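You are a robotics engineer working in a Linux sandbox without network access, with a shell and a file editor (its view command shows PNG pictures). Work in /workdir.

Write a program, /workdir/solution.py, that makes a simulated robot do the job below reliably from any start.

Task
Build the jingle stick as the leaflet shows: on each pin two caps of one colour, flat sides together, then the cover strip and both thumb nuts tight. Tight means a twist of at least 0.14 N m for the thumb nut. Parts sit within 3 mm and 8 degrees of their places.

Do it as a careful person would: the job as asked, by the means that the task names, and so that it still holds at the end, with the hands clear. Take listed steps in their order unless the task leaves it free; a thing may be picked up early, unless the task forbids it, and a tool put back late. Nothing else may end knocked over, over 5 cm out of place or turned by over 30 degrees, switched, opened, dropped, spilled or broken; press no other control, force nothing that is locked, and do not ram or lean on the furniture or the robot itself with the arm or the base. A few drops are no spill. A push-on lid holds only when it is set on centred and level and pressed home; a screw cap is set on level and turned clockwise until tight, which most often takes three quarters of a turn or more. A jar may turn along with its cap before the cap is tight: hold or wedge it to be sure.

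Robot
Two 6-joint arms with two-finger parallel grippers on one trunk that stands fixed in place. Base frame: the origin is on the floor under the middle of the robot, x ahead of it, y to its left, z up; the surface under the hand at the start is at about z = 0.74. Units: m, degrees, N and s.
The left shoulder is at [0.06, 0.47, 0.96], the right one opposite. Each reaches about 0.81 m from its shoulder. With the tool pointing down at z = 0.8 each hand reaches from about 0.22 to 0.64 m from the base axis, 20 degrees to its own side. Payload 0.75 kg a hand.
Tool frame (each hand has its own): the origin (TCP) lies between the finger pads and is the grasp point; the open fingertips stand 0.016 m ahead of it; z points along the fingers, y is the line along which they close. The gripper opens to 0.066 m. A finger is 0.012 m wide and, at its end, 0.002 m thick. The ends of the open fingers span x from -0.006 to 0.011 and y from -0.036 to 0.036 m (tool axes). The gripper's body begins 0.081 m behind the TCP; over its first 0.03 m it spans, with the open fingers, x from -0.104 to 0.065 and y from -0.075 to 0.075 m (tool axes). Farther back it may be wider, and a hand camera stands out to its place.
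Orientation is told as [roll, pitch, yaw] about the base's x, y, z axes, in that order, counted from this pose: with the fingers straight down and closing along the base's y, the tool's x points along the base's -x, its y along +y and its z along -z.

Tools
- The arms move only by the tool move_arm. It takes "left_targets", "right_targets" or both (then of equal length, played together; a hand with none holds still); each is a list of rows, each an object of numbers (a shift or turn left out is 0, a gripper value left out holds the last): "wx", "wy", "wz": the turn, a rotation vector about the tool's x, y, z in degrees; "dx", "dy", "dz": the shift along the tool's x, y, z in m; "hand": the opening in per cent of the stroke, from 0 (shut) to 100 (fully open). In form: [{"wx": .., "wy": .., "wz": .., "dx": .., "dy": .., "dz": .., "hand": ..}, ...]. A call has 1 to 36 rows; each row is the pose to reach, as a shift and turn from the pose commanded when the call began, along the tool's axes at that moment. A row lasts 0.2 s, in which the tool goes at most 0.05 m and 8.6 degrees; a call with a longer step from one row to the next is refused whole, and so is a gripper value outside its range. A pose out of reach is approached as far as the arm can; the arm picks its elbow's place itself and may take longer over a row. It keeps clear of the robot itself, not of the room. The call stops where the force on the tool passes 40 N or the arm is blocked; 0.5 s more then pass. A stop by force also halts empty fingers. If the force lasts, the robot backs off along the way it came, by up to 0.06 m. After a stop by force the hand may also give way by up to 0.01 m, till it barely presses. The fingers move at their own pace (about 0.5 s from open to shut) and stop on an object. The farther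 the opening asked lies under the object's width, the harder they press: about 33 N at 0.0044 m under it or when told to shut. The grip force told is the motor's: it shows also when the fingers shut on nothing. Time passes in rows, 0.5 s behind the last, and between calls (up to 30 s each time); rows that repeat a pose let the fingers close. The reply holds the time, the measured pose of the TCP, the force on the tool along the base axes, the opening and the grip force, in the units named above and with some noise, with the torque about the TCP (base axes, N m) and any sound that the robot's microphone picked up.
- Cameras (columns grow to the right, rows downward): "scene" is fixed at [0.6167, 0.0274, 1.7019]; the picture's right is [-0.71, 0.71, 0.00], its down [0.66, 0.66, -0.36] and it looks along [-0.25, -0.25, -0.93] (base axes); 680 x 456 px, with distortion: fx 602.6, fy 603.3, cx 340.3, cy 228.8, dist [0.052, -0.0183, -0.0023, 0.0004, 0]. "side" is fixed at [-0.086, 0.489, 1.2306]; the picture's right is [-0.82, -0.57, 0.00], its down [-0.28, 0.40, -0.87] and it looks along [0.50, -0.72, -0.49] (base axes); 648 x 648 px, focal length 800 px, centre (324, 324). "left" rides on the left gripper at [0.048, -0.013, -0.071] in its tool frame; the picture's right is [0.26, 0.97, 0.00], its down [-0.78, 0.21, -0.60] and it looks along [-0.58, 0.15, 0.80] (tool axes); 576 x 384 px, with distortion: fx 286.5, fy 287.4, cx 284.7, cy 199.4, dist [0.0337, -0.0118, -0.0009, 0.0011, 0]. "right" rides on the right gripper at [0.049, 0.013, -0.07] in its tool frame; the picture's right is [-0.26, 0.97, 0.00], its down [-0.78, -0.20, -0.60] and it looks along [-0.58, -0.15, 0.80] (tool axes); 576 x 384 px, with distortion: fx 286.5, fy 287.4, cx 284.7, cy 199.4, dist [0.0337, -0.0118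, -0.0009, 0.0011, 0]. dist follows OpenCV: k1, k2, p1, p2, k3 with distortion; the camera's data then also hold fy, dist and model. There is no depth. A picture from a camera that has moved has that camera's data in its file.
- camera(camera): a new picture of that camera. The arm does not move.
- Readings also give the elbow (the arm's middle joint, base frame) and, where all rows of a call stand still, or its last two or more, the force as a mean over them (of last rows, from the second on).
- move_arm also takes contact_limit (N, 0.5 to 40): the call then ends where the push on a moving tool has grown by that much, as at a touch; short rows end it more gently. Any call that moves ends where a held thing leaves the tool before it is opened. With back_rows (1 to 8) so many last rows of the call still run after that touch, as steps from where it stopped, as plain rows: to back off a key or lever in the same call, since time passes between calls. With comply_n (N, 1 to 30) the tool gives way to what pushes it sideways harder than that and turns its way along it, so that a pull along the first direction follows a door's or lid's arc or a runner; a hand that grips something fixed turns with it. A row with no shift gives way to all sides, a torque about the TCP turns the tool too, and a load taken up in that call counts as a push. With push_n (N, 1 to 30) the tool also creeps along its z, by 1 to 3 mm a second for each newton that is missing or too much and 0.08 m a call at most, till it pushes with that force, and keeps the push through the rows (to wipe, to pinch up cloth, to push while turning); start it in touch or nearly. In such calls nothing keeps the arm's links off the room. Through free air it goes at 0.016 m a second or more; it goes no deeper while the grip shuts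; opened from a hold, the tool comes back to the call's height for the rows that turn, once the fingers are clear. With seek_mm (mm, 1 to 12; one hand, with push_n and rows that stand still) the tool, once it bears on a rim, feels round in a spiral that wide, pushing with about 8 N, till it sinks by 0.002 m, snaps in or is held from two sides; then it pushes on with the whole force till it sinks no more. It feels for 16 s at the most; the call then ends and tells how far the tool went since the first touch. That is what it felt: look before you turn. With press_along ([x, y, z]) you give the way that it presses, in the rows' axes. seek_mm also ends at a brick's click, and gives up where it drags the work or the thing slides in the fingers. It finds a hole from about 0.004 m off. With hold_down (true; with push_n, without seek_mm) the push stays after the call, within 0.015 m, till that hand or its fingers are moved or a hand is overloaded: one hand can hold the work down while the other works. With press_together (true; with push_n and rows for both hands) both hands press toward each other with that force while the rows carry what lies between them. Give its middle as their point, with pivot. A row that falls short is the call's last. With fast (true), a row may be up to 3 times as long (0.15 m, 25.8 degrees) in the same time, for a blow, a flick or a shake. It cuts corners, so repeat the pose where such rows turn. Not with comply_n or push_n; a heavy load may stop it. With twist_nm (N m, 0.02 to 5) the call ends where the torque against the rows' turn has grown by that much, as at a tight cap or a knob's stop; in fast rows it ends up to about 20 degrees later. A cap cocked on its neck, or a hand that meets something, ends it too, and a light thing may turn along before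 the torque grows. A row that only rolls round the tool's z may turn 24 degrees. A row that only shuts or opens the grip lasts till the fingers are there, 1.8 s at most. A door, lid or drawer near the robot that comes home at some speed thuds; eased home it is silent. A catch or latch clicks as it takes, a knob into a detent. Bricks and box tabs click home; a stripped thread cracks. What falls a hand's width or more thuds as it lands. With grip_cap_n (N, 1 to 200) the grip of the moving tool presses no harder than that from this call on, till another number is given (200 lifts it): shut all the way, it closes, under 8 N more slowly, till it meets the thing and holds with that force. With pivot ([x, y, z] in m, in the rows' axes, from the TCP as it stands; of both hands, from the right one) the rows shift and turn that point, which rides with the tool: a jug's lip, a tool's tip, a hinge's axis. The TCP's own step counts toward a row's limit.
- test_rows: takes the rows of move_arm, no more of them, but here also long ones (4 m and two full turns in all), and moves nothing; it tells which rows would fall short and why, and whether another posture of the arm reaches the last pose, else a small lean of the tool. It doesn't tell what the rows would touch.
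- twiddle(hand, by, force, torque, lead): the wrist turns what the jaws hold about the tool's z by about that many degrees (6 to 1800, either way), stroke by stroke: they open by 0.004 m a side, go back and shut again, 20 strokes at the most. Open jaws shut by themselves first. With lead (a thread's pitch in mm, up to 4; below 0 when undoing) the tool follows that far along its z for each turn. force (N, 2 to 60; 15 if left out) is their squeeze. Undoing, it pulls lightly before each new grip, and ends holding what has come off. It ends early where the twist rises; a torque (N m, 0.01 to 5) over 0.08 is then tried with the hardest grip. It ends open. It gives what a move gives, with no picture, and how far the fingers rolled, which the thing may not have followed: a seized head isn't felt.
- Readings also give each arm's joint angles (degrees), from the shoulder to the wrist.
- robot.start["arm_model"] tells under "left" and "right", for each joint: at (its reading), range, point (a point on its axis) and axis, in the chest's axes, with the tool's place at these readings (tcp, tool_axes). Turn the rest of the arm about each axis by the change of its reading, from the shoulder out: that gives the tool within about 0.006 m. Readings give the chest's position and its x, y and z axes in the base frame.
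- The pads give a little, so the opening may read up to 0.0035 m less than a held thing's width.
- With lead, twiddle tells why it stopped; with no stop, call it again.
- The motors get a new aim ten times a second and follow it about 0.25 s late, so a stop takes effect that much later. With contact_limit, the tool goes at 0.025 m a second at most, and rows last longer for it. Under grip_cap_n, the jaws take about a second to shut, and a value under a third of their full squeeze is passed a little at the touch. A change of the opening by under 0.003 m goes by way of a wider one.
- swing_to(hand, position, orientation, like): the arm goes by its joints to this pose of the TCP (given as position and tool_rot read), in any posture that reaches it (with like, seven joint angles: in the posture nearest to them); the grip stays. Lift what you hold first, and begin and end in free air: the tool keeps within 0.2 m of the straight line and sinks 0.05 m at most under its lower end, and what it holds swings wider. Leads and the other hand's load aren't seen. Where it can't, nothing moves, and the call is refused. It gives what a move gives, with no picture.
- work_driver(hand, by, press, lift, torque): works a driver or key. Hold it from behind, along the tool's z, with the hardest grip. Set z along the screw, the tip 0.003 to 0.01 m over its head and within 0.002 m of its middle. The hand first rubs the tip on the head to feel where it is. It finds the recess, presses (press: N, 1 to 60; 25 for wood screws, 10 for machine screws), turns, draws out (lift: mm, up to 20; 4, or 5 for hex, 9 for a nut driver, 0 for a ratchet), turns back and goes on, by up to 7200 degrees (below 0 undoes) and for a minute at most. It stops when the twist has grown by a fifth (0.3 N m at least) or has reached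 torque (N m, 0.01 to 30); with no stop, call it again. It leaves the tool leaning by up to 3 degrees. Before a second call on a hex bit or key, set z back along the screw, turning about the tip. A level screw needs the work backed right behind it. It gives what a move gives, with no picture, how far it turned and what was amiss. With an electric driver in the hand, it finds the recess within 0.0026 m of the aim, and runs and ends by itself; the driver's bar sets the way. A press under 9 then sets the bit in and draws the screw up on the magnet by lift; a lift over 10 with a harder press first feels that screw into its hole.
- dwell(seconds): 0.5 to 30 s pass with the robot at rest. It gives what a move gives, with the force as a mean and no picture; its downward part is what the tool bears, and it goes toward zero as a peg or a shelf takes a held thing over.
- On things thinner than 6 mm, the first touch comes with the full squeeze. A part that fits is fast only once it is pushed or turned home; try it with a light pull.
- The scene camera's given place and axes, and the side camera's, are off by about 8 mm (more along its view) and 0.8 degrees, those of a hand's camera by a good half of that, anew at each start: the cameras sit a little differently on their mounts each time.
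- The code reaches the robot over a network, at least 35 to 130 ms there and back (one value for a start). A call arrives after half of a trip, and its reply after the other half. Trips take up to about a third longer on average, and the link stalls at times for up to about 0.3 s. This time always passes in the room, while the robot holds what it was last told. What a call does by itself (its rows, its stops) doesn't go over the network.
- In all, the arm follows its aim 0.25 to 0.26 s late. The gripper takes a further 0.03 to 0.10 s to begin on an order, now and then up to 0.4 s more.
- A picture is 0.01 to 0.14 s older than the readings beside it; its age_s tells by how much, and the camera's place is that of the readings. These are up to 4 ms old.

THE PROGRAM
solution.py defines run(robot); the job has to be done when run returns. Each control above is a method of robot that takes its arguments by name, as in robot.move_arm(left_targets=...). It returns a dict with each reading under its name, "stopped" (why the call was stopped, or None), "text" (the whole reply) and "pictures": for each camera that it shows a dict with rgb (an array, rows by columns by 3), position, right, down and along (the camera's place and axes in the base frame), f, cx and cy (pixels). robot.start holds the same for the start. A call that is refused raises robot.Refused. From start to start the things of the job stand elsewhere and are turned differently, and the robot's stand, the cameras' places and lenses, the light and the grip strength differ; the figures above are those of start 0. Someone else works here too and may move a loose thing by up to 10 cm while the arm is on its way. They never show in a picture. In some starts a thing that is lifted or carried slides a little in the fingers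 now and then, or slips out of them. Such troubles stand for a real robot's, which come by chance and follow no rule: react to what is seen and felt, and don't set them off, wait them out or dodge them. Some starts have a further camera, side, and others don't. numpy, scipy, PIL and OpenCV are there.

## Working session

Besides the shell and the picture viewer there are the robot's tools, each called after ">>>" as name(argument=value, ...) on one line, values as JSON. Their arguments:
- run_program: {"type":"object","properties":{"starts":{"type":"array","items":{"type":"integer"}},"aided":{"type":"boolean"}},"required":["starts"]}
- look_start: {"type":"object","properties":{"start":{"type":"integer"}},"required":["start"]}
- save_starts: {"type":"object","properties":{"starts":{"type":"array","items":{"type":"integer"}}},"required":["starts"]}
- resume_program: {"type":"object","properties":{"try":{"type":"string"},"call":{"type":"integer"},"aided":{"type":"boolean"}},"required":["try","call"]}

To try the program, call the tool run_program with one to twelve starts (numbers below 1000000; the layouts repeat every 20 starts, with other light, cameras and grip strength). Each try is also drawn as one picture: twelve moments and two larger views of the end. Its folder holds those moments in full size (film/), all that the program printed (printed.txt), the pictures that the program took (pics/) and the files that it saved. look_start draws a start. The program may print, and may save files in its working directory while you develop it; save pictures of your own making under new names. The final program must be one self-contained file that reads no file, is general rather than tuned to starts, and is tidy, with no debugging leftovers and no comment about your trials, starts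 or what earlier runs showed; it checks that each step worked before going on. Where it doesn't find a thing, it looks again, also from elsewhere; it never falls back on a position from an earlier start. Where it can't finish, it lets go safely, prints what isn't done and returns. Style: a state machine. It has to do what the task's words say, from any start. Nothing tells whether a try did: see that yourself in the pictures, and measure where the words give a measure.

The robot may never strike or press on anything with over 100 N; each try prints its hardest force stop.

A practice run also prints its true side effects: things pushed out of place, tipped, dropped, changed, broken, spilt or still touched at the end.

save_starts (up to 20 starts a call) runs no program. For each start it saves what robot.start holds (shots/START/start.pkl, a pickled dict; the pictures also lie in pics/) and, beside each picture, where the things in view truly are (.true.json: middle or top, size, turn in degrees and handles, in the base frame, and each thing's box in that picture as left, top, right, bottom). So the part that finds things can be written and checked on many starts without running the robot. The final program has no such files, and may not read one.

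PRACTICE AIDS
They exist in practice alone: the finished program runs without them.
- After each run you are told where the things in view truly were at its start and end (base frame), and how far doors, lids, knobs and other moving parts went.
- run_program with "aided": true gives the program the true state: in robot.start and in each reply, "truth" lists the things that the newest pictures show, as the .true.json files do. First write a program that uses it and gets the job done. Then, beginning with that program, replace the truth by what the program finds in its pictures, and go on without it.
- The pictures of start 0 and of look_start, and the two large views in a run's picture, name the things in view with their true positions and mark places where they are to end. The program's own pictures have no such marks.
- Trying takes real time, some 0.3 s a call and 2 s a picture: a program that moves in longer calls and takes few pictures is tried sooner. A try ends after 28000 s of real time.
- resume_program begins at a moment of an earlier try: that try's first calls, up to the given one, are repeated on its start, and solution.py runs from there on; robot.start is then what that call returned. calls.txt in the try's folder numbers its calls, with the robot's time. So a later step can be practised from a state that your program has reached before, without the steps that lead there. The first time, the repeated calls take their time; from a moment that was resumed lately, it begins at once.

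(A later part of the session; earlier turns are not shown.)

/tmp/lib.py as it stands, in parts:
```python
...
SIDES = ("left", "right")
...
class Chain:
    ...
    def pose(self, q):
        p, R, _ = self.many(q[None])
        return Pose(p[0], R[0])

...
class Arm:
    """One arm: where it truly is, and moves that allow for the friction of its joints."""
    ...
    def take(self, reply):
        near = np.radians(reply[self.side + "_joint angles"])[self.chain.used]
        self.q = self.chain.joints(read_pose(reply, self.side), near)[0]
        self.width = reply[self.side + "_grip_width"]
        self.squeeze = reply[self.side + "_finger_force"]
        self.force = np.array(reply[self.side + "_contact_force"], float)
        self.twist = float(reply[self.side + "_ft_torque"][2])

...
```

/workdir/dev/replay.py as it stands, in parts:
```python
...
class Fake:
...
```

>>> resume_program(try="016_start1", call=98)

```text
start 1: the program ran to its end; ended at 215 s after 71 calls; force stops 0; side effects: none; picture: runs/017_start1/film.png
truly, at the start (base frame, m): jingle paddle middle [0.434, -0.201, 0.772], turned -91.0 degrees; blue jingle cap middle [0.354, 0.042, 0.76], turned 89.0 degrees; blue jingle cap middle [0.419, -0.474, 0.76], turned 89.0 degrees; yellow jingle cap middle [0.43, 0.111, 0.76], turned 89.0 degrees; yellow jingle cap middle [0.346, -0.348, 0.76], turned 89.0 degrees; green jingle cap middle [0.345, -0.413, 0.76], turned 89.0 degrees; green jingle cap middle [0.355, 0.112, 0.76], turned 89.0 degrees; red jingle cap middle [0.344, -0.478, 0.76], turned 89.0 degrees; red jingle cap middle [0.429, 0.041, 0.76], turned 89.0 degrees; cover strip middle [0.345, -0.143, 0.76], turned -91.0 degrees; thumb nut middle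 [0.507, -0.069, 0.754], turned 84.0 degrees; thumb nut middle [0.488, -0.318, 0.754], turned -164.0 degrees; jingle stick project board middle [0.39, -0.174, 0.751], turned -91.0 degrees; jingle stick leaflet middle [0.712, -0.118, 0.873], turned -102.0 degrees; teal t-shirt middle [0.609, -0.678, 0.776], its own corners (two of the hem, then the upper outer ends) [[0.605, -0.599, 0.745], [0.613, -0.671, 0.745], [0.511, -0.727, 0.745], [0.686, -0.623, 0.745]], the middle of its top edge [0.586, -0.762, 0.749], 20% lying open; shirt basket middle [0.6, -0.675, 0.765], turned -180.0 degrees
truly, at the end (base frame, m): jingle paddle middle [0.278, -0.169, 0.772], turned -91.0 degrees; blue jingle cap middle [0.281, -0.048, 0.766], turned 87.0 degrees; blue jingle cap middle [0.419, -0.474, 0.76], turned 89.0 degrees; yellow jingle cap middle [0.43, 0.111, 0.76], turned 89.0 degrees; yellow jingle cap middle [0.346, -0.348, 0.76], turned 89.0 degrees; green jingle cap middle [0.345, -0.413, 0.76], turned 89.0 degrees; green jingle cap middle [0.355, 0.112, 0.76], turned 89.0 degrees; red jingle cap middle [0.344, -0.478, 0.76], turned 89.0 degrees; red jingle cap middle [0.429, 0.041, 0.76], turned 89.0 degrees; cover strip middle [0.345, -0.143, 0.76], turned -91.0 degrees; thumb nut middle [0.507, -0.069, 0.754], turned 84.0 degrees; thumb nut middle [0.488, -0.318, 0.754], turned -164.0 degrees; jingle stick project board middle [0.39, -0.174, 0.751], turned -91.0 degrees; teal t-shirt middle [0.609, -0.678, 0.776], its own corners (two of the hem, then the upper outer ends) [[0.605, -0.599, 0.745], [0.613, -0.671, 0.745], [0.511, -0.727, 0.745], [0.686, -0.623, 0.745]], the middle of its top edge [0.586, -0.762, 0.749], 20% lying open; shirt basket middle [0.6, -0.675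, 0.765], turned -180.0 degrees; jingle stick leaflet middle [0.712, -0.118, 0.873], turned -102.0 degrees
```

```bash
cd /workdir; cut -c1-200 runs/017_start1/trace.txt | sed 's/0\.0000/0/g'
```

```text
98 == _x blue cap the lower blue cap
100 move 0 daim [0 1.63 -0.48 0 0.37 0] dq [0.01 -0.05 0.04 -0.02 -0.09 0.01] miss [-0.13 0.52 -1.08]
101     dq [-0.01 0.01 -0.03 -0.00 0.02 -0.01] miss [-0.03 0.52 -0.98]
102     dq [0.00 0.03 -0.05 0.00 0.02 0.00] miss [-0.03 0.42 -0.98]
103     dq [-0.01 0.01 -0.03 -0.00 0.02 -0.01] miss [0.07 0.42 -0.88]
104     dq [0 0 0 0 0 0] miss [0.07 0.42 -0.88]
105 move 1 daim [0.34 0.42 -0.82 0 0.50 0] dq [0.02 0.15 -0.89 -0.00 0.74 0.02] miss [0.41 0.12 2.78]
106     dq [0.01 0.01 -0.04 0.00 0.03 0.01] miss [0.31 0.02 2.88]
107     dq [0.00 0.03 -0.05 0.00 0.02 0.00] miss [0.31 -0.08 2.88]
108     dq [0.00 0.02 -0.06 0.00 0.04 0.00] miss [0.31 -0.18 2.98]
109     dq [0.01 0.02 -0.03 0.00 0.01 0.01] miss [0.21 -0.28 2.98]
110 move 2 daim [-0.62 -1.74 2.03 0 -1.23 -0.40] dq [-0.01 0.06 0.70 -0.00 -0.76 -0.11] miss [-2.39 -2.64 0.91]
111     dq [-0.00 -0.03 0.05 0.00 -0.02 -0.00] miss [-2.39 -2.54 0.91]
112     dq [-0.01 0.01 -0.03 -0.00 0.02 -0.01] miss [-2.29 -2.54 1.01]
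113     dq [0.00 -0.01 -0.01 -0.00 0.01 0.00] miss [-2.29 -2.54 1.11]
114     dq [-0.01 -0.12 0.21 -0.02 -0.19 -0.00] miss [-2.19 -2.44 1.21]
115 move 3 daim [0.69 1.53 -0.94 0 0.50 0.80] dq [0.05 -0.04 -0.07 0.02 0.21 0.14] miss [2.35 0.80 0.52]
116     dq [0.05 0.03 -0.07 -0.00 0.03 -0.05] miss [1.95 0.50 0.52]
117     dq [0.00 0.03 -0.05 0.00 0.02 0.00] miss [1.95 0.40 0.52]
118     dq [0.01 -0.01 0.02 0.00 -0.01 0.01] miss [1.85 0.40 0.52]
119     dq [0.00 0.03 -0.05 0.00 0.02 0.00] miss [1.85 0.30 0.52]
120 move 4 daim [0.39 -1.86 2.02 0 -1.09 0.39] dq [0.34 -0.26 1.36 0.00 -1.10 0.44] miss [0.16 -0.10 -1.30]
121     dq [0.01 -0.02 0.01 -0.00 0.00 0.01] miss [0.06 -0.10 -1.20]
122     dq [0.01 -0.02 0.01 0.00 0.00 0.01] miss [-0.04 -0.10 -1.10]
123     dq [0.01 -0.02 0.01 0.00 0.00 0.01] miss [-0.14 -0.10 -1.00]
124     dq [0.01 -0.02 0.01 -0.00 0.00 -0.09] miss [-0.24 -0.10 -0.90]
125 move 5 daim [-0.72 2.03 -2.29 0 1.34 -0.72] dq [-0.05 0.15 -1.08 -0.00 0.92 -0.05] miss [-2.42 -0.56 1.24]
126     dq [-0.04 0.04 -0.09 -0.00 0.04 -0.04] miss [-2.02 -0.56 1.24]
127     dq [-0.01 0.01 -0.02 -0.00 0.01 -0.01] miss [-1.92 -0.56 1.24]
128     dq [-0.01 0.06 -0.08 -0.00 0.02 -0.01] miss [-1.72 -0.66 1.04]
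129     dq [-0.01 0.01 -0.02 -0.00 0.01 -0.01] miss [-1.62 -0.66 1.04]
130 move 6 daim [-0.58 -2.05 1.81 0 -0.69 -0.49] dq [-0.65 -0.09 0.40 -0.05 -0.00 -0.34] miss [1.50 0.27 -0.54]
131     dq [-0.04 0.02 -0.04 0.10 0.00 -0.16] miss [1.60 0.17 -0.54]
132     dq [-0.00 -0.03 0.04 -0.00 -0.01 -0.00] miss [1.60 0.27 -0.44]
133     dq [0.00 -0.01 -0.01 -0.00 0.01 0.00] miss [1.60 0.27 -0.34]
134     dq [-0.01 -0.02 0.02 -0.00 0.00 -0.01] miss [1.70 0.37 -0.24]
135 move 7 daim [0.58 2.56 -2.91 0 1.22 0] dq [0.00 0.74 -1.70 -0.02 0.86 0.01] miss [1.09 0.89 0.20]
136     dq [0.00 0.09 -0.18 -0.00 0.09 -0.10] miss [1.19 0.59 0.20]
137     dq [0.01 0.05 -0.11 0.00 0.05 0.01] miss [1.19 0.39 0.20]
138     dq [0.01 -0.01 0.03 0.00 -0.03 0.01] miss [1.09 0.39 0.10]
139     dq [0.01 0.05 -0.11 0.00 0.05 0.01] miss [1.09 0.19 0.10]
140 move 8 daim [0.16 -2.17 2.34 0 -1.30 0.40] dq [0.17 -0.54 1.43 -0.02 -0.99 0.17] miss [-0.19 -0.23 0.29]
141     dq [0.02 -0.03 0.04 0.02 0.09 0.02] miss [-0.59 0.07 0.39]
142     dq [0.01 -0.04 0.07 0.00 -0.02 0.01] miss [-0.69 0.17 0.49]
143     dq [0.01 -0.02 0.01 0.00 0.00 0.01] miss [-0.79 0.17 0.59]
144     dq [0.02 -0.12 0.20 -0.02 -0.19 0.02] miss [-0.89 0.17 0.69]
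145 move 9 daim [0.36 -0.26 -1.02 0 0.51 0.36] dq [0.31 -0.17 -0.12 -0.02 0.19 0.32] miss [0.06 -0.13 1.07]
146     dq [0.02 -0.16 0.05 -0.04 -0.09 0.03] miss [0.16 -0.54 2.37]
147     dq [-0.03 0.02 -0.09 0.10 0.06 -0.05] miss [0.16 -0.74 2.67]
148     dq [0.04 -0.07 0.04 -0.02 -0.07 0.04] miss [-0.04 -1.04 3.17]
149     dq [0.00 0.01 -0.08 -0.00 0.07 0.00] miss [-0.04 -1.14 3.47]
150 move 10 daim [0.61 -0.27 2.25 0 -1.11 0.61] dq [0.65 -0.11 1.27 -0.06 -0.94 0.46] miss [-0.42 -0.67 -0.22]
151     dq [0.01 -0.04 0.07 -0.00 -0.03 0.01] miss [-0.52 -0.57 -0.22]
152     dq [0.00 -0.01 -0.01 0.00 0.01 -0.00] miss [-0.52 -0.57 -0.12]
153     dq [0.01 -0.01 0.02 0.00 -0.01 0.01] miss [-0.62 -0.57 -0.12]
154     dq [0.01 -0.04 0.06 -0.00 -0.02 0.01] miss [-0.72 -0.47 -0.02]
155 move 11 daim [-1.90 2.10 -2.57 0 1.65 -1.68] dq [-1.39 0.78 -2.08 0.00 1.91 -1.19] miss [-0.10 0.34 -1.14]
156     dq [-0.01 0.03 -0.08 -0.00 0.05 -0.01] miss [-0.00 0.24 -1.04]
157     dq [-0.01 0.01 -0.02 -0.00 0.01 -0.01] miss [0.10 0.24 -1.05]
158     dq [-0.01 0.03 -0.08 -0.00 0.05 -0.01] miss [0.20 0.14 -0.95]
159     dq [-0.00 -0.09 0.17 -0.02 -0.18 0.00] miss [0.30 0.13 -0.94]
160 move 12 daim [1.54 -2.63 1.91 0 -0.57 1.47] dq [1.02 -0.69 0.66 -0.01 -0.07 1.12] miss [0.15 0.18 -0.97]
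161     dq [-0.03 -0.18 0.35 0.08 -0.28 -0.04] miss [0.05 0.38 -0.97]
162     dq [0.01 -0.02 0.01 0.00 0.00 0.01] miss [-0.05 0.38 -0.87]
163     dq [0.01 -0.02 0.01 0.00 0.00 0.01] miss [-0.15 0.38 -0.77]
164     dq [0.01 -0.02 0.01 0.00 0.00 0.01] miss [-0.25 0.38 -0.67]
165 move 13 daim [-1.77 6.22 -11.0 0 5.50 -1.77] dq [-1.19 4.31 -9.70 -0.08 5.00 -1.17] miss [-0.1241 -0.2929 0.7856]
166     dq [-0.01 0.05 -0.11 -0.00 0.06 -0.00] miss [-0.0242 -0.3927 0.8857]
167     dq [-0.04 -0.01 0.01 0.10 -0.02 -0.05] miss [0.0767 -0.3925 0.8860]
168     dq [-0.01 0.05 -0.10 0.00 0.05 -0.00] miss [0.1769 -0.4936 0.8856]
169     dq [-0.00 -0.12 0.21 -0.02 -0.19 -0.00] miss [0.28 -0.49 0.99]
```

```bash
cd /workdir/dev; cat > /tmp/a.py <<'E'
import sys; sys.path.insert(0,'/workdir/dev')
from load import *
for run in ('016_start1','016_start13'):
  f=Fake('/workdir/runs/'+run)
  for side in SIDES:
    arm=Arm(f,side); D=[];P=[]
    for n,k,r in f.log:
        if n=='move_arm' and side+'_targets' in k and 'refused' not in r:
            arm.take(r); qr=np.radians(r[side+'_joint angles'])[arm.chain.used]; D.append(np.degrees(arm.q-qr)); P.append((arm.chain.pose(qr).p-r[side+'_position'])*1e3)
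    D=np.array(D);P=np.array(P); print(run,side,len(D),'mean',D.mean(0),'sd',D.std(0),'pos',P.mean(0),P.std(0))
f=Fake('/workdir/runs/017_start1'); arm=Arm(f,'left')
for n,k,r in f.log[40:58]:
    arm.take(r); qr=np.radians(r['left_joint angles'])[arm.chain.used]; print(np.degrees(qr),np.degrees(arm.q-qr),r['left_position'],r['left_tool_rot'])
print(f.start['arm_model']['left'])
E
python3 /tmp/a.py
```

```text
016_start1 left 71 mean [-0.    0.03 -0.09 -0.    0.05 -0.01] sd [0.03 0.05 0.07 0.05 0.06 0.06] pos [-0.25  0.1  -0.23] [0.23 0.19 0.25]
016_start1 right 95 mean [-0.02  0.   -0.04  0.    0.05 -0.01] sd [0.04 0.04 0.06 0.05 0.05 0.06] pos [-0.14  0.12 -0.15] [0.26 0.26 0.26]
016_start13 left 81 mean [ 0.02  0.06 -0.09 -0.01  0.03 -0.01] sd [0.04 0.04 0.07 0.05 0.05 0.07] pos [-0.19  0.25  0.01] [0.27 0.24 0.28]
016_start13 right 68 mean [-0.03 -0.02  0.03 -0.01 -0.02  0.  ] sd [0.04 0.04 0.07 0.05 0.06 0.06] pos [-0.07  0.24  0.03] [0.26 0.24 0.3 ]Traceback (most recent call last):
  File "/tmp/a.py", line 11, in <module>
    f=Fake('/workdir/runs/017_start1'); arm=Arm(f,'left')
                                            ~~~^^^^^^^^^^
  File "/tmp/lib.py", line 440, in __init__
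    picture = robot.start["pictures"][side]
              ~~~~~~~~~~~~~~~~~~~~~~~^^^^^^
KeyError: 'left'
```

```bash
cd /workdir; wc -l src/*.py dev/*; cat dev/build.sh; cat dev/rec.py
```

```text
   219 src/10_base.py
   194 src/20_view.py
   229 src/30_arm.py
   153 src/35_fit.py
   199 src/40_calib.py
   332 src/50_world.py
   185 src/55_plan.py
   467 src/60_job.py
    12 dev/an1.py
    16 dev/an10.py
    27 dev/an11.py
    19 dev/an12.py
    21 dev/an13.py
    22 dev/an2.py
     9 dev/an3.py
    30 dev/an4.py
    28 dev/an5.py
    46 dev/an6.py
    16 dev/an7.py
    13 dev/an8.py
    23 dev/an9.py
    35 dev/base0.py
     6 dev/build.sh
    10 dev/calls.py
    15 dev/cam.py
    36 dev/feat.py
   220 dev/feats.pkl
    59 dev/fing.py
    25 dev/job_noise.py
    33 dev/job_survey.py
    18 dev/jointlog.py
    31 dev/kin.py
    53 dev/load.py
    16 dev/mont.py
    20 dev/plot.py
    57 dev/rec.py
    33 dev/replay.py
    14 dev/t1.py
    11 dev/t2.py
     5 dev/t3.py
    33 dev/t4.py
    19 dev/x_creep.py
    31 dev/x_nut.py
    31 dev/x_strip.py
  3071 total
#!/bin/sh
# usage: dev/build.sh [RUN CALL [STATE] [extra.py]] -> dev build with recorder (and resume)
cd /workdir
cat src/*.py $4 dev/rec.py > solution.py
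[ -n "$1" ] && sed -i "s/^_RESUME = None/_RESUME = ('$1', $2, '$3')/" solution.py
python3 -m py_compile solution.py && echo built


# ---- dev recorder
import pickle as _pickle, time as _time, traceback as _tb, os as _os, sys as _sys
_real_run = run
_RESUME = None
class _Rec:
    def __init__(s, robot):
        s._r = robot; s.start = robot.start; s.Refused = robot.Refused; s.log = []
    def __getattr__(s, name):
        def call(**k):
            try:
                r = getattr(s._r, name)(**k)
            except s.Refused as e:
                s.log.append((name, k, {'refused': str(e)})); raise
            c = dict(r); c['pictures'] = {n: {a: b for a, b in p.items() if a != 'rgb'} for n, p in r.get('pictures', {}).items()}
            s.log.append((name, k, c))
            if r.get('stopped'): note('STOPPED', name, r['stopped'])
            return r
        return call
class _P(_pickle.Pickler):
    def persistent_id(s, o):
        if isinstance(o, type) and globals().get(o.__name__) is o and o.__module__ == Pose.__module__: return o.__name__
        if o is _REC[0]: return 'robot'
class _U(_pickle.Unpickler):
    def persistent_load(s, k): return _REC[0] if k == 'robot' else globals()[k]
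_REC = [None]; _BASE = [0]
def checkpoint(job, state):
    if not hasattr(_REC[0], '_r'): return
    _os.makedirs('cp', exist_ok=True)
    _P(open('cp/%d.pkl' % (len(_REC[0].log) + _BASE[0]), 'wb')).dump((job, state))
def run(robot):
    rec = _REC[0] = _Rec(robot)
    try:
        if _RESUME:
            _BASE[0] = _RESUME[1]
            job, state = _U(open('/workdir/runs/%s/cp/%d.pkl' % _RESUME[:2], 'rb')).load()
            job.run(getattr(job, _RESUME[2] or state))
        else:
            _real_run(rec)
    finally:
        st = dict(robot.start); st['pictures'] = {n: {a: b for a, b in p.items() if a != 'rgb'} for n, p in st.get('pictures', {}).items()}
        _pickle.dump((st, rec.log), open('log.pkl', 'wb'))
        open('resume.txt', 'w').write(repr(_RESUME))
        open('trace.txt', 'w').write('\n'.join(_TRACE) + '\n')
_TRACE = []
def _fmt(x):
    if isinstance(x, np.ndarray): return '[' + ' '.join(_fmt(float(v)) for v in x.ravel()) + ']'
    if isinstance(x, float): return ('%.4f' if abs(x) < 1 and _fmt.fine else '%.2f' if abs(x) < 10 else '%.1f') % x if x != int(x) else '%d' % x
    return str(x)
def note(*a):
    out = []
    for x in a:
        _fmt.fine = isinstance(x, (float, np.ndarray)) and np.abs(x).max() < 0.9 and (np.ndim(x) == 0 or 0.7 < np.ravel(x)[-1] and np.size(x) == 3)
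        out.append(_fmt(x))
    n = getattr(_REC[0], 'i', None) if not hasattr(_REC[0], '_r') else len(_REC[0].log)
    _TRACE.append('%d ' % ((n or 0) + _BASE[0]) + ' '.join(out))
```

```bash
cd /workdir; cat src/10_base.py src/20_view.py
```

```text
import cv2
import numpy as np
from scipy import ndimage
from scipy.spatial.transform import Rotation

MM = 0.001
UP = np.array([0.0, 0.0, 1.0])
HAND_DOWN = np.diag([-1.0, 1.0, -1.0])
SIDES = ("left", "right")


# ----------------------------------------------------------------------------------------------------------------------
# Geometry and least squares
# ----------------------------------------------------------------------------------------------------------------------

def unit(v):
    v = np.asarray(v, float)
    return v / np.maximum(np.linalg.norm(v, axis=-1, keepdims=True), 1e-12)


def length(v):
    return float(np.linalg.norm(v))


def turn(vector):
    """The rotation matrix of a rotation vector (radians)."""
    return cv2.Rodrigues(np.asarray(vector, float))[0]


def turn_of(matrix):
    return Rotation.from_matrix(matrix).as_rotvec()


def yawed(angle):
    return turn([0.0, 0.0, angle])


def heading(angle):
    return np.array([np.cos(angle), np.sin(angle), 0.0])


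def wrapped(angle):
    return (angle + np.pi) % (2 * np.pi) - np.pi


def angle_between(a, b):
    return float(np.arccos(np.clip(unit(a) @ unit(b), -1, 1)))


def nearest_rotation(matrix):
    u, _, vt = np.linalg.svd(matrix)
    return u @ vt


def frame_along(axis):
    """A rotation whose z axis is the given one."""
    z = unit(axis)
    x = unit(np.cross([0.0, 1.0, 0.0] if abs(z[1]) < 0.9 else [1.0, 0.0, 0.0], z))
    return np.column_stack([x, np.cross(z, x), z])


def tool_attitude(yaw, tilt=0.0):
    """Tool axes with the fingers down, leaning by tilt so that their tips point along the heading yaw."""
    return yawed(yaw) @ turn([0.0, -tilt, 0.0]) @ HAND_DOWN


class Pose:
    """A place and the axes of a thing."""

    def __init__(self, p, R=None):
        self.p = np.array(p, float)
        self.R = np.eye(3) if R is None else np.array(R, float)

    def __matmul__(self, other):
        return Pose(self.p + self.R @ other.p, self.R @ other.R)

    def inverse(self):
        return Pose(-self.R.T @ self.p, self.R.T)

    def at(self, local):
        return np.asarray(local, float) @ self.R.T + self.p

    def local(self, points):
        return (np.asarray(points, float) - self.p) @ self.R

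    def shifted(self, shift):
        return Pose(self.p + shift, self.R)

    def nudged(self, step):
        """The pose after a shift step[:3] and a turn step[3:], both along the outer frame's axes."""
        return Pose(self.p + step[:3], turn(step[3:]) @ self.R)

    def toward(self, other, share):
        return Pose(self.p + share * (other.p - self.p), self.R @ turn(share * turn_of(self.R.T @ other.R)))

    @property
    def yaw(self):
        return float(np.arctan2(self.R[1, 0], self.R[0, 0]))

    @property
    def lean(self):
        """How far the z axis is from the vertical, whichever way up."""
        return float(np.arccos(min(1.0, abs(self.R[2, 2]))))


def solve(residuals, start, sigma, rounds=4, centre=None, outlier=2.0):
    """Robust least squares with a Gaussian prior; residuals are in units of their noise. Gives x and its covariance."""
    x = np.array(start, float)
    sigma = np.asarray(sigma, float)
    centre = np.zeros_like(x) if centre is None else centre
    free = np.flatnonzero(sigma > 0)
    covariance = np.zeros((len(x), len(x)))
    for _ in range(rounds):
        r = residuals(x)
        jacobian = np.empty((len(r), len(free)))
        for column, k in enumerate(free):
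            probe = x.copy()
            probe[k] += 1e-6
            jacobian[:, column] = (residuals(probe) - r) * 1e6 * sigma[k]
        weighted = jacobian / (1 + (r / outlier) ** 2)[:, None]
        inverse = np.linalg.inv(weighted.T @ jacobian + np.eye(len(free)))
        x[free] -= sigma[free] * (inverse @ (weighted.T @ r + (x - centre)[free] / sigma[free]))
        covariance[np.ix_(free, free)] = inverse * np.outer(sigma[free], sigma[free])
    return x, covariance


# ----------------------------------------------------------------------------------------------------------------------
# Kinematics
# ----------------------------------------------------------------------------------------------------------------------

class Chain:
    """One arm's joints, as the readings describe them."""

    def __init__(self, start, side):
        model = start["arm_model"][side]
        chest = Pose(start["chest position"], nearest_rotation(np.array(start["chest axes"], float).T))
        self.used = [i for i, axis in enumerate(model["axis"]) if length(axis) > 0.5]
        self.zero = np.radians(model["at"])[self.used]
        self.limits = np.radians(model["range"])[self.used]
        self.points = chest.at(np.array(model["point"])[self.used])
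        self.axes = unit(np.array(model["axis"])[self.used] @ chest.R.T)
        self.tool = chest @ Pose(model["tcp"], nearest_rotation(np.array(model["tool_axes"], float).T))
        self.shoulder = self.points[1]
        self.cross = np.array([np.cross(np.eye(3), axis) for axis in self.axes])

    def many(self, q):
        """Tool places, tool axes and Jacobians for an array of joint angles."""
        R = np.tile(np.eye(3), (len(q), 1, 1))
        t = np.zeros((len(q), 3))
        axes, points = [], []
        for i, K in enumerate(self.cross):
            axes.append(R @ self.axes[i])
            points.append(R @ self.points[i] + t)
            a = (q[:, i] - self.zero[i])[:, None, None]
            R = R @ (np.eye(3) + np.sin(a) * K + (1 - np.cos(a)) * (K @ K))
            t = points[-1] - R @ self.points[i]
        p = R @ self.tool.p + t
        axes, points = np.stack(axes, 1), np.stack(points, 1)
        jacobian = np.concatenate([np.cross(axes, p[:, None] - points), axes], 2).transpose(0, 2, 1)
        return p, R @ self.tool.R, jacobian

    def pose(self, q):
        p, R, _ = self.many(q[None])
        return Pose(p[0], R[0])

    def joints(self, pose, near, model=None):
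        """The joint angles next to near that give the pose, and whether it is reached."""
        q = near.copy()
        for _ in range(40):
            p, R, jacobian = (model or self.many)(q[None])
            error = np.r_[pose.p - p[0], 0.3 * turn_of(pose.R @ R[0].T)]
            if length(error) < 2e-6:
                break
            J = jacobian[0] * np.array([1, 1, 1, 0.3, 0.3, 0.3])[:, None]
            step = np.linalg.solve(J.T @ J + (1e-7 + 0.02 * error @ error) * np.eye(6), J.T @ error)
            q += step * min(1.0, 0.5 / np.abs(step).max())
        return q, length(error) < 1e-4


def read_pose(reading, side):
    R = Rotation.from_euler("xyz", reading[side + "_tool_rot"], degrees=True).as_matrix() @ HAND_DOWN
    return Pose(reading[side + "_position"], R)


class Lens:
    """A camera's projection, with distortion."""

    def __init__(self, picture):
        self.f = np.array([picture["f"], picture.get("fy", picture["f"])], float)
        self.c = np.array([picture["cx"], picture["cy"]], float)
        self.dist = np.array(picture.get("dist", np.zeros(5)), float)

    def pixels(self, points):
        xy = np.clip(points[..., :2] / np.maximum(points[..., 2:], 1e-3), -1.7, 1.7)
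        x, y = xy[..., 0], xy[..., 1]
        k1, k2, p1, p2, k3 = self.dist
        r = x * x + y * y
        gain = 1 + r * (k1 + r * (k2 + r * k3))
        bent = [x * gain + 2 * p1 * x * y + p2 * (r + 2 * x * x), y * gain + p1 * (r + 2 * y * y) + 2 * p2 * x * y]
        return np.stack(bent, -1) * self.f + self.c

    def rays(self, uv):
        uv = np.asarray(uv, float)
        K = np.array([[self.f[0], 0, self.c[0]], [0, self.f[1], self.c[1]], [0, 0, 1]])
        xy = cv2.undistortPoints(uv.reshape(-1, 1, 2), K, self.dist).reshape(uv.shape)
        return np.concatenate([xy, np.ones(uv.shape[:-1] + (1,))], -1)


def camera_pose(picture):
    axes = np.array([picture["right"], picture["down"], picture["along"]], float).T
    return Pose(picture["position"], nearest_rotation(axes))


def sample(image, uv):
    """The image's values at an array (rows by columns by 2) of pixel places."""
    uv = uv.astype(np.float32)
    return cv2.remap(image, uv[..., 0], uv[..., 1], cv2.INTER_LINEAR, borderMode=cv2.BORDER_REPLICATE)


# ----------------------------------------------------------------------------------------------------------------------
# The things of the job (sizes in m; heights of parts from their own underside)
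# ----------------------------------------------------------------------------------------------------------------------

TABLE_Z = 0.74
MAT_Z = TABLE_Z + 0.009
BOARD_HALF = np.array([0.15, 0.36])
PEDESTAL = 0.008
PLATFORM_X, PLATFORM_TOP = 0.185, 0.83

COLOURS = ("blue", "yellow", "green", "red")
PIN_X = dict(zip(COLOURS, (-0.066, -0.022, 0.022, 0.066)))
STUD_X = (-0.108, 0.108)
PADDLE_TOP, POST_TOP, PIN_TOP, STUD_TOP = 0.013, 0.0305, 0.035, 0.045
HEAD_HALF, HEAD_END, NECK, HANDLE_END = 0.0206, -0.126, 0.129, 0.240
DOT_RADIUS = 0.0077

CAP_HEIGHT, CAP_RIM, CAP_FLAT, CAP_HOLE = 0.006, 0.016, 0.013, 0.003
STRIP_HALF, STRIP_HEIGHT, STUD_HOLE, PIN_HOLE = np.array([0.1238, 0.0109]), 0.0065, 0.0029, 0.0022
NUT_RADIUS, NUT_HEIGHT, NUT_HOLE = 0.010, 0.0095, 0.0028
NUT_HOME, NUT_TRAVEL, PITCH = 0.0428, 0.004, 0.0007

TIP_Z = 0.016
STROKE = 0.066


# ----------------------------------------------------------------------------------------------------------------------
# Pictures
# ----------------------------------------------------------------------------------------------------------------------

def ramp(value, low, high):
    return np.clip((value - low) / (high - low), 0, 1)


# How much a pixel looks like a material, from its log colour ratios u (red to green) and v (blue to green) beside the mat's.
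MATERIALS = {
    "red": lambda u, v: ramp(u + 1.2 * np.minimum(v, 0), 0.15, 0.5),
    "green": lambda u, v: ramp(-u, 0.05, 0.35) * ramp(-v + 0.1 * u, 0.0, 0.12),
    "blue": lambda u, v: ramp(v, 0.08, 0.3) * ramp(-u, -0.1, 0.05),
    "yellow": lambda u, v: ramp(-v - 1.1 * u, 0.1, 0.45) * ramp(u, -0.1, 0.0),
    "brass": lambda u, v: ramp(-v - 1.1 * u, 0.08, 0.3) * ramp(u, -0.1, 0.0),
    "wood": lambda u, v: ramp(u - v, 0.2, 0.42) * ramp(-v - 1.1 * u, 0.3, 0.15) * ramp(u + v, 0.45, 0.3),
    "mat": lambda u, v: ramp(np.hypot(u, v), 0.11, 0.05),
}


def mat_colour(rgb):
    """The colour cast of the grey mat: the commonest near-neutral colour of middling brightness."""
    logs = np.log(cv2.GaussianBlur(rgb.astype(np.float32), (0, 0), 2.0)[::3, ::3].reshape(-1, 3) + 8)
    u, v, level = logs[:, 0] - logs[:, 1], logs[:, 2] - logs[:, 1], logs.mean(1)
    neutral = (np.abs(u + 0.04) < 0.2) & (np.abs(v + 0.06) < 0.25) & (level > np.log(60))
    if neutral.sum() < 50:
        return np.ones(3)
    counts, us, vs = np.histogram2d(u[neutral], v[neutral], 50, [[-0.3, 0.2], [-0.35, 0.25]])
    counts = ndimage.gaussian_filter(counts, 1.2)
    peaks = (counts == ndimage.maximum_filter(counts, 7)) & (counts > 0.12 * counts.max())
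    i, j = np.argwhere(peaks)[0]
    near = neutral & (np.abs(u - us[i]) < 0.035) & (np.abs(v - vs[j]) < 0.045)
    return np.exp([np.median(u[near]), 0.0, np.median(v[near])])


def finger_edges(width):
    """Points on the straight edges of both fingers, the edges' directions and a point inside each, in tool axes."""
    points, along, inside = [], [], []
    for s in (1, -1):
        y = width / 2 / MM
        for d in np.linspace(3, 26, 8):
            points.append([8.07 + 0.21 * d, s * (y + 2.27 + 0.42 * d), 16 - d])
            along.append([0.21, s * 0.42, -1])
            inside.append([4 + 0.21 * d, s * y, 16 - d])
        for x in np.linspace(0.5, 5.5, 5):
            points.append([x, s * y, 16])
            along.append([1, 0, 0])
            inside.append([x, s * (y + 3), 12])
        for d in np.linspace(3, 55, 10):
            points.append([-1.71 - 0.36 * d, s * (y + 0.1 * d), 16 - d])
            along.append([-0.36, s * 0.1, -1])
            inside.append([0.3 - 0.36 * d, s * (y + 4 + 0.1 * d), 16 - d])
    return np.array(points) * MM, unit(along), np.array(inside) * MM


def finger_outlines(width):
    """For each finger, a polygon in tool axes that covers it as its own hand's camera sees it."""
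    shape = np.array([[-30, 8, -62], [-16, 4, -24], [-1.7, 0, 16], [8.1, 0, 16], [8.1, 2.3, 16], [17.5, 21, -29],
                      [22, 33, -34], [22, 60, -36], [-10, 60, -62]]) * MM
    return [(shape + [0, width / 2, 0]) * [1, s, 1] for s in (1, -1)]


class View:
    """A picture with its colours beside the mat's, and the place it was taken from."""

    def __init__(self, picture, cast, arm=None):
        self.lens = Lens(picture)
        self.pose = camera_pose(picture)
        self.rgb = (cv2.GaussianBlur(picture["rgb"].astype(np.float32), (0, 0), 0.7) + 8) / cast.astype(np.float32)
        logs = np.log(self.rgb)
        self.u, self.v = logs[..., 0] - logs[..., 1], logs[..., 2] - logs[..., 1]
        self.bright = self.rgb.mean(-1)
        self.level = np.log(self.bright)
        self.scores = {}
        self.free = np.ones(self.u.shape, np.float32)
        self.arm = arm
        if arm:
            self.q = arm.chain.joints(self.pose @ arm.nominal_mount.inverse(), arm.q)[0]
            self.width = arm.width
            self.refresh()

    def refresh(self):
        """Takes over the arm's newest calibration."""
        self.tool = self.arm.true_pose(self.q)
        self.pose = self.tool @ self.arm.mount
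        self.free[:] = 1
        for outline in finger_outlines(self.width):
            dense = np.concatenate([np.linspace(a, b, 6) for a, b in zip(outline, np.roll(outline, -1, 0))])
            polygon = np.round(self.pixels(self.tool.at(dense))).astype(np.int32)
            cv2.fillPoly(self.free, [polygon], 0)
        self.free[[0, 1, -2, -1]] = 0
        self.free[:, [0, 1, -2, -1]] = 0

    def hide(self, points):
        """Leaves out of later measurements what lies behind a thing."""
        hull = cv2.convexHull(np.round(self.pixels(points)).astype(np.int32))
        cv2.fillPoly(self.free, [hull], 0)

    def score(self, material):
        if material not in self.scores:
            lit = ramp(self.bright, 16, 26)
            self.scores[material] = (MATERIALS[material](self.u, self.v) * lit).astype(np.float32)
        return self.scores[material]

    def pixels(self, points):
        return self.lens.pixels(self.pose.local(points))

    def on_level(self, uv, z):
        rays = self.lens.rays(uv) @ self.pose.R.T
        return self.pose.p + rays * ((z - self.pose.p[2]) / np.minimum(rays[..., 2:], -1e-3))

    def scale(self, point):
        """Pixels per metre at a point."""
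        return self.lens.f[0] / max(self.pose.local(point)[2], 0.01)

    def sees(self, points):
        points = np.atleast_2d(points)
        return (sample(self.free, self.pixels(points)[None])[0] > 0.99) & (self.pose.local(points)[:, 2] > 0.03)

    def normals(self, points, along, inside):
        """Where outline points fall in the picture, and the outline's outward direction there."""
        uv = self.pixels(points)
        tangent = unit(self.pixels(points + 1e-4 * along) - uv)
        normal = tangent[:, ::-1] * [1, -1]
        return uv, normal * np.where(((uv - self.pixels(inside)) * normal).sum(1) < 0, -1, 1)[:, None]

    def edges(self, uv, normal, score, reach, least):
        """How far along each normal the score falls off, and whether it clearly does so. Without a score, the points
        ring a hole, and whatever differs from the colour round it counts as inside."""
        t = np.arange(-np.ceil(reach) - 4, np.ceil(reach) + 4.1, 0.5)
        places = uv[:, None] + normal[:, None] * t[:, None]
        colours = sample(self.rgb, places)
        if score is None:
            logs = np.log(colours)
            logs -= np.median(logs[:, -5:].reshape(-1, 3), axis=0)
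            level = logs.mean(2)
            profile = np.minimum(np.abs(level) + 1.5 * np.linalg.norm(logs - level[..., None], axis=2), 0.7)
        else:
            profile = sample(score, places)
        rows = np.arange(len(uv))[:, None]
        fall = profile[:, 4:-12] - profile[:, 12:-4]
        k = (fall * (1 - 0.4 * (t[8:-8] / (reach + 0.5)) ** 2)).argmax(1)[:, None] + 8
        found = fall[rows, k - 8][:, 0] > least
        window = colours[rows, k + np.arange(-6, 7)]
        change, beyond = window[:, :3].mean(1) - window[:, -3:].mean(1), unit(window[:, -3:].mean(1))
        change -= 0.7 * (change * beyond).sum(1, keepdims=True) * beyond
        slope = np.maximum(((window[:, :-2] - window[:, 2:]) * change[:, None]).sum(2), 0)
        weight = np.maximum(slope - 0.5 * slope.max(1, keepdims=True), 0) + 1e-9
        offset = t[k[:, 0]] + weight @ np.arange(-2.5, 2.6, 0.5) / weight.sum(1)
        found &= sample(self.free, places)[rows, k + np.array([-4, 0, 6])].min(1) > 0.99
        return offset, found

    def blobs(self, material, level=0.5):
        """Patches of a material: outline, outlines of their holes."""
        mask = (self.score(material) > level).astype(np.uint8)
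        mask = cv2.morphologyEx(mask, cv2.MORPH_OPEN, np.ones((2, 2), np.uint8), anchor=(0, 0))
        mask = np.roll(mask, (1, 1), (0, 1))
        outlines, tree = cv2.findContours(mask, cv2.RETR_CCOMP, cv2.CHAIN_APPROX_NONE)
        for i, outline in enumerate(outlines):
            if tree[0, i, 3] < 0 and len(outline) >= 12:
                yield outline, [hole for j, hole in enumerate(outlines) if tree[0, j, 3] == i]

    def around(self, outline, image, gap=4.0):
        """The image's values on a ring just outside an outline."""
        points = outline[:, 0].astype(float)
        return sample(image, (points + gap * unit(points - points.mean(0)))[None])[0]
```

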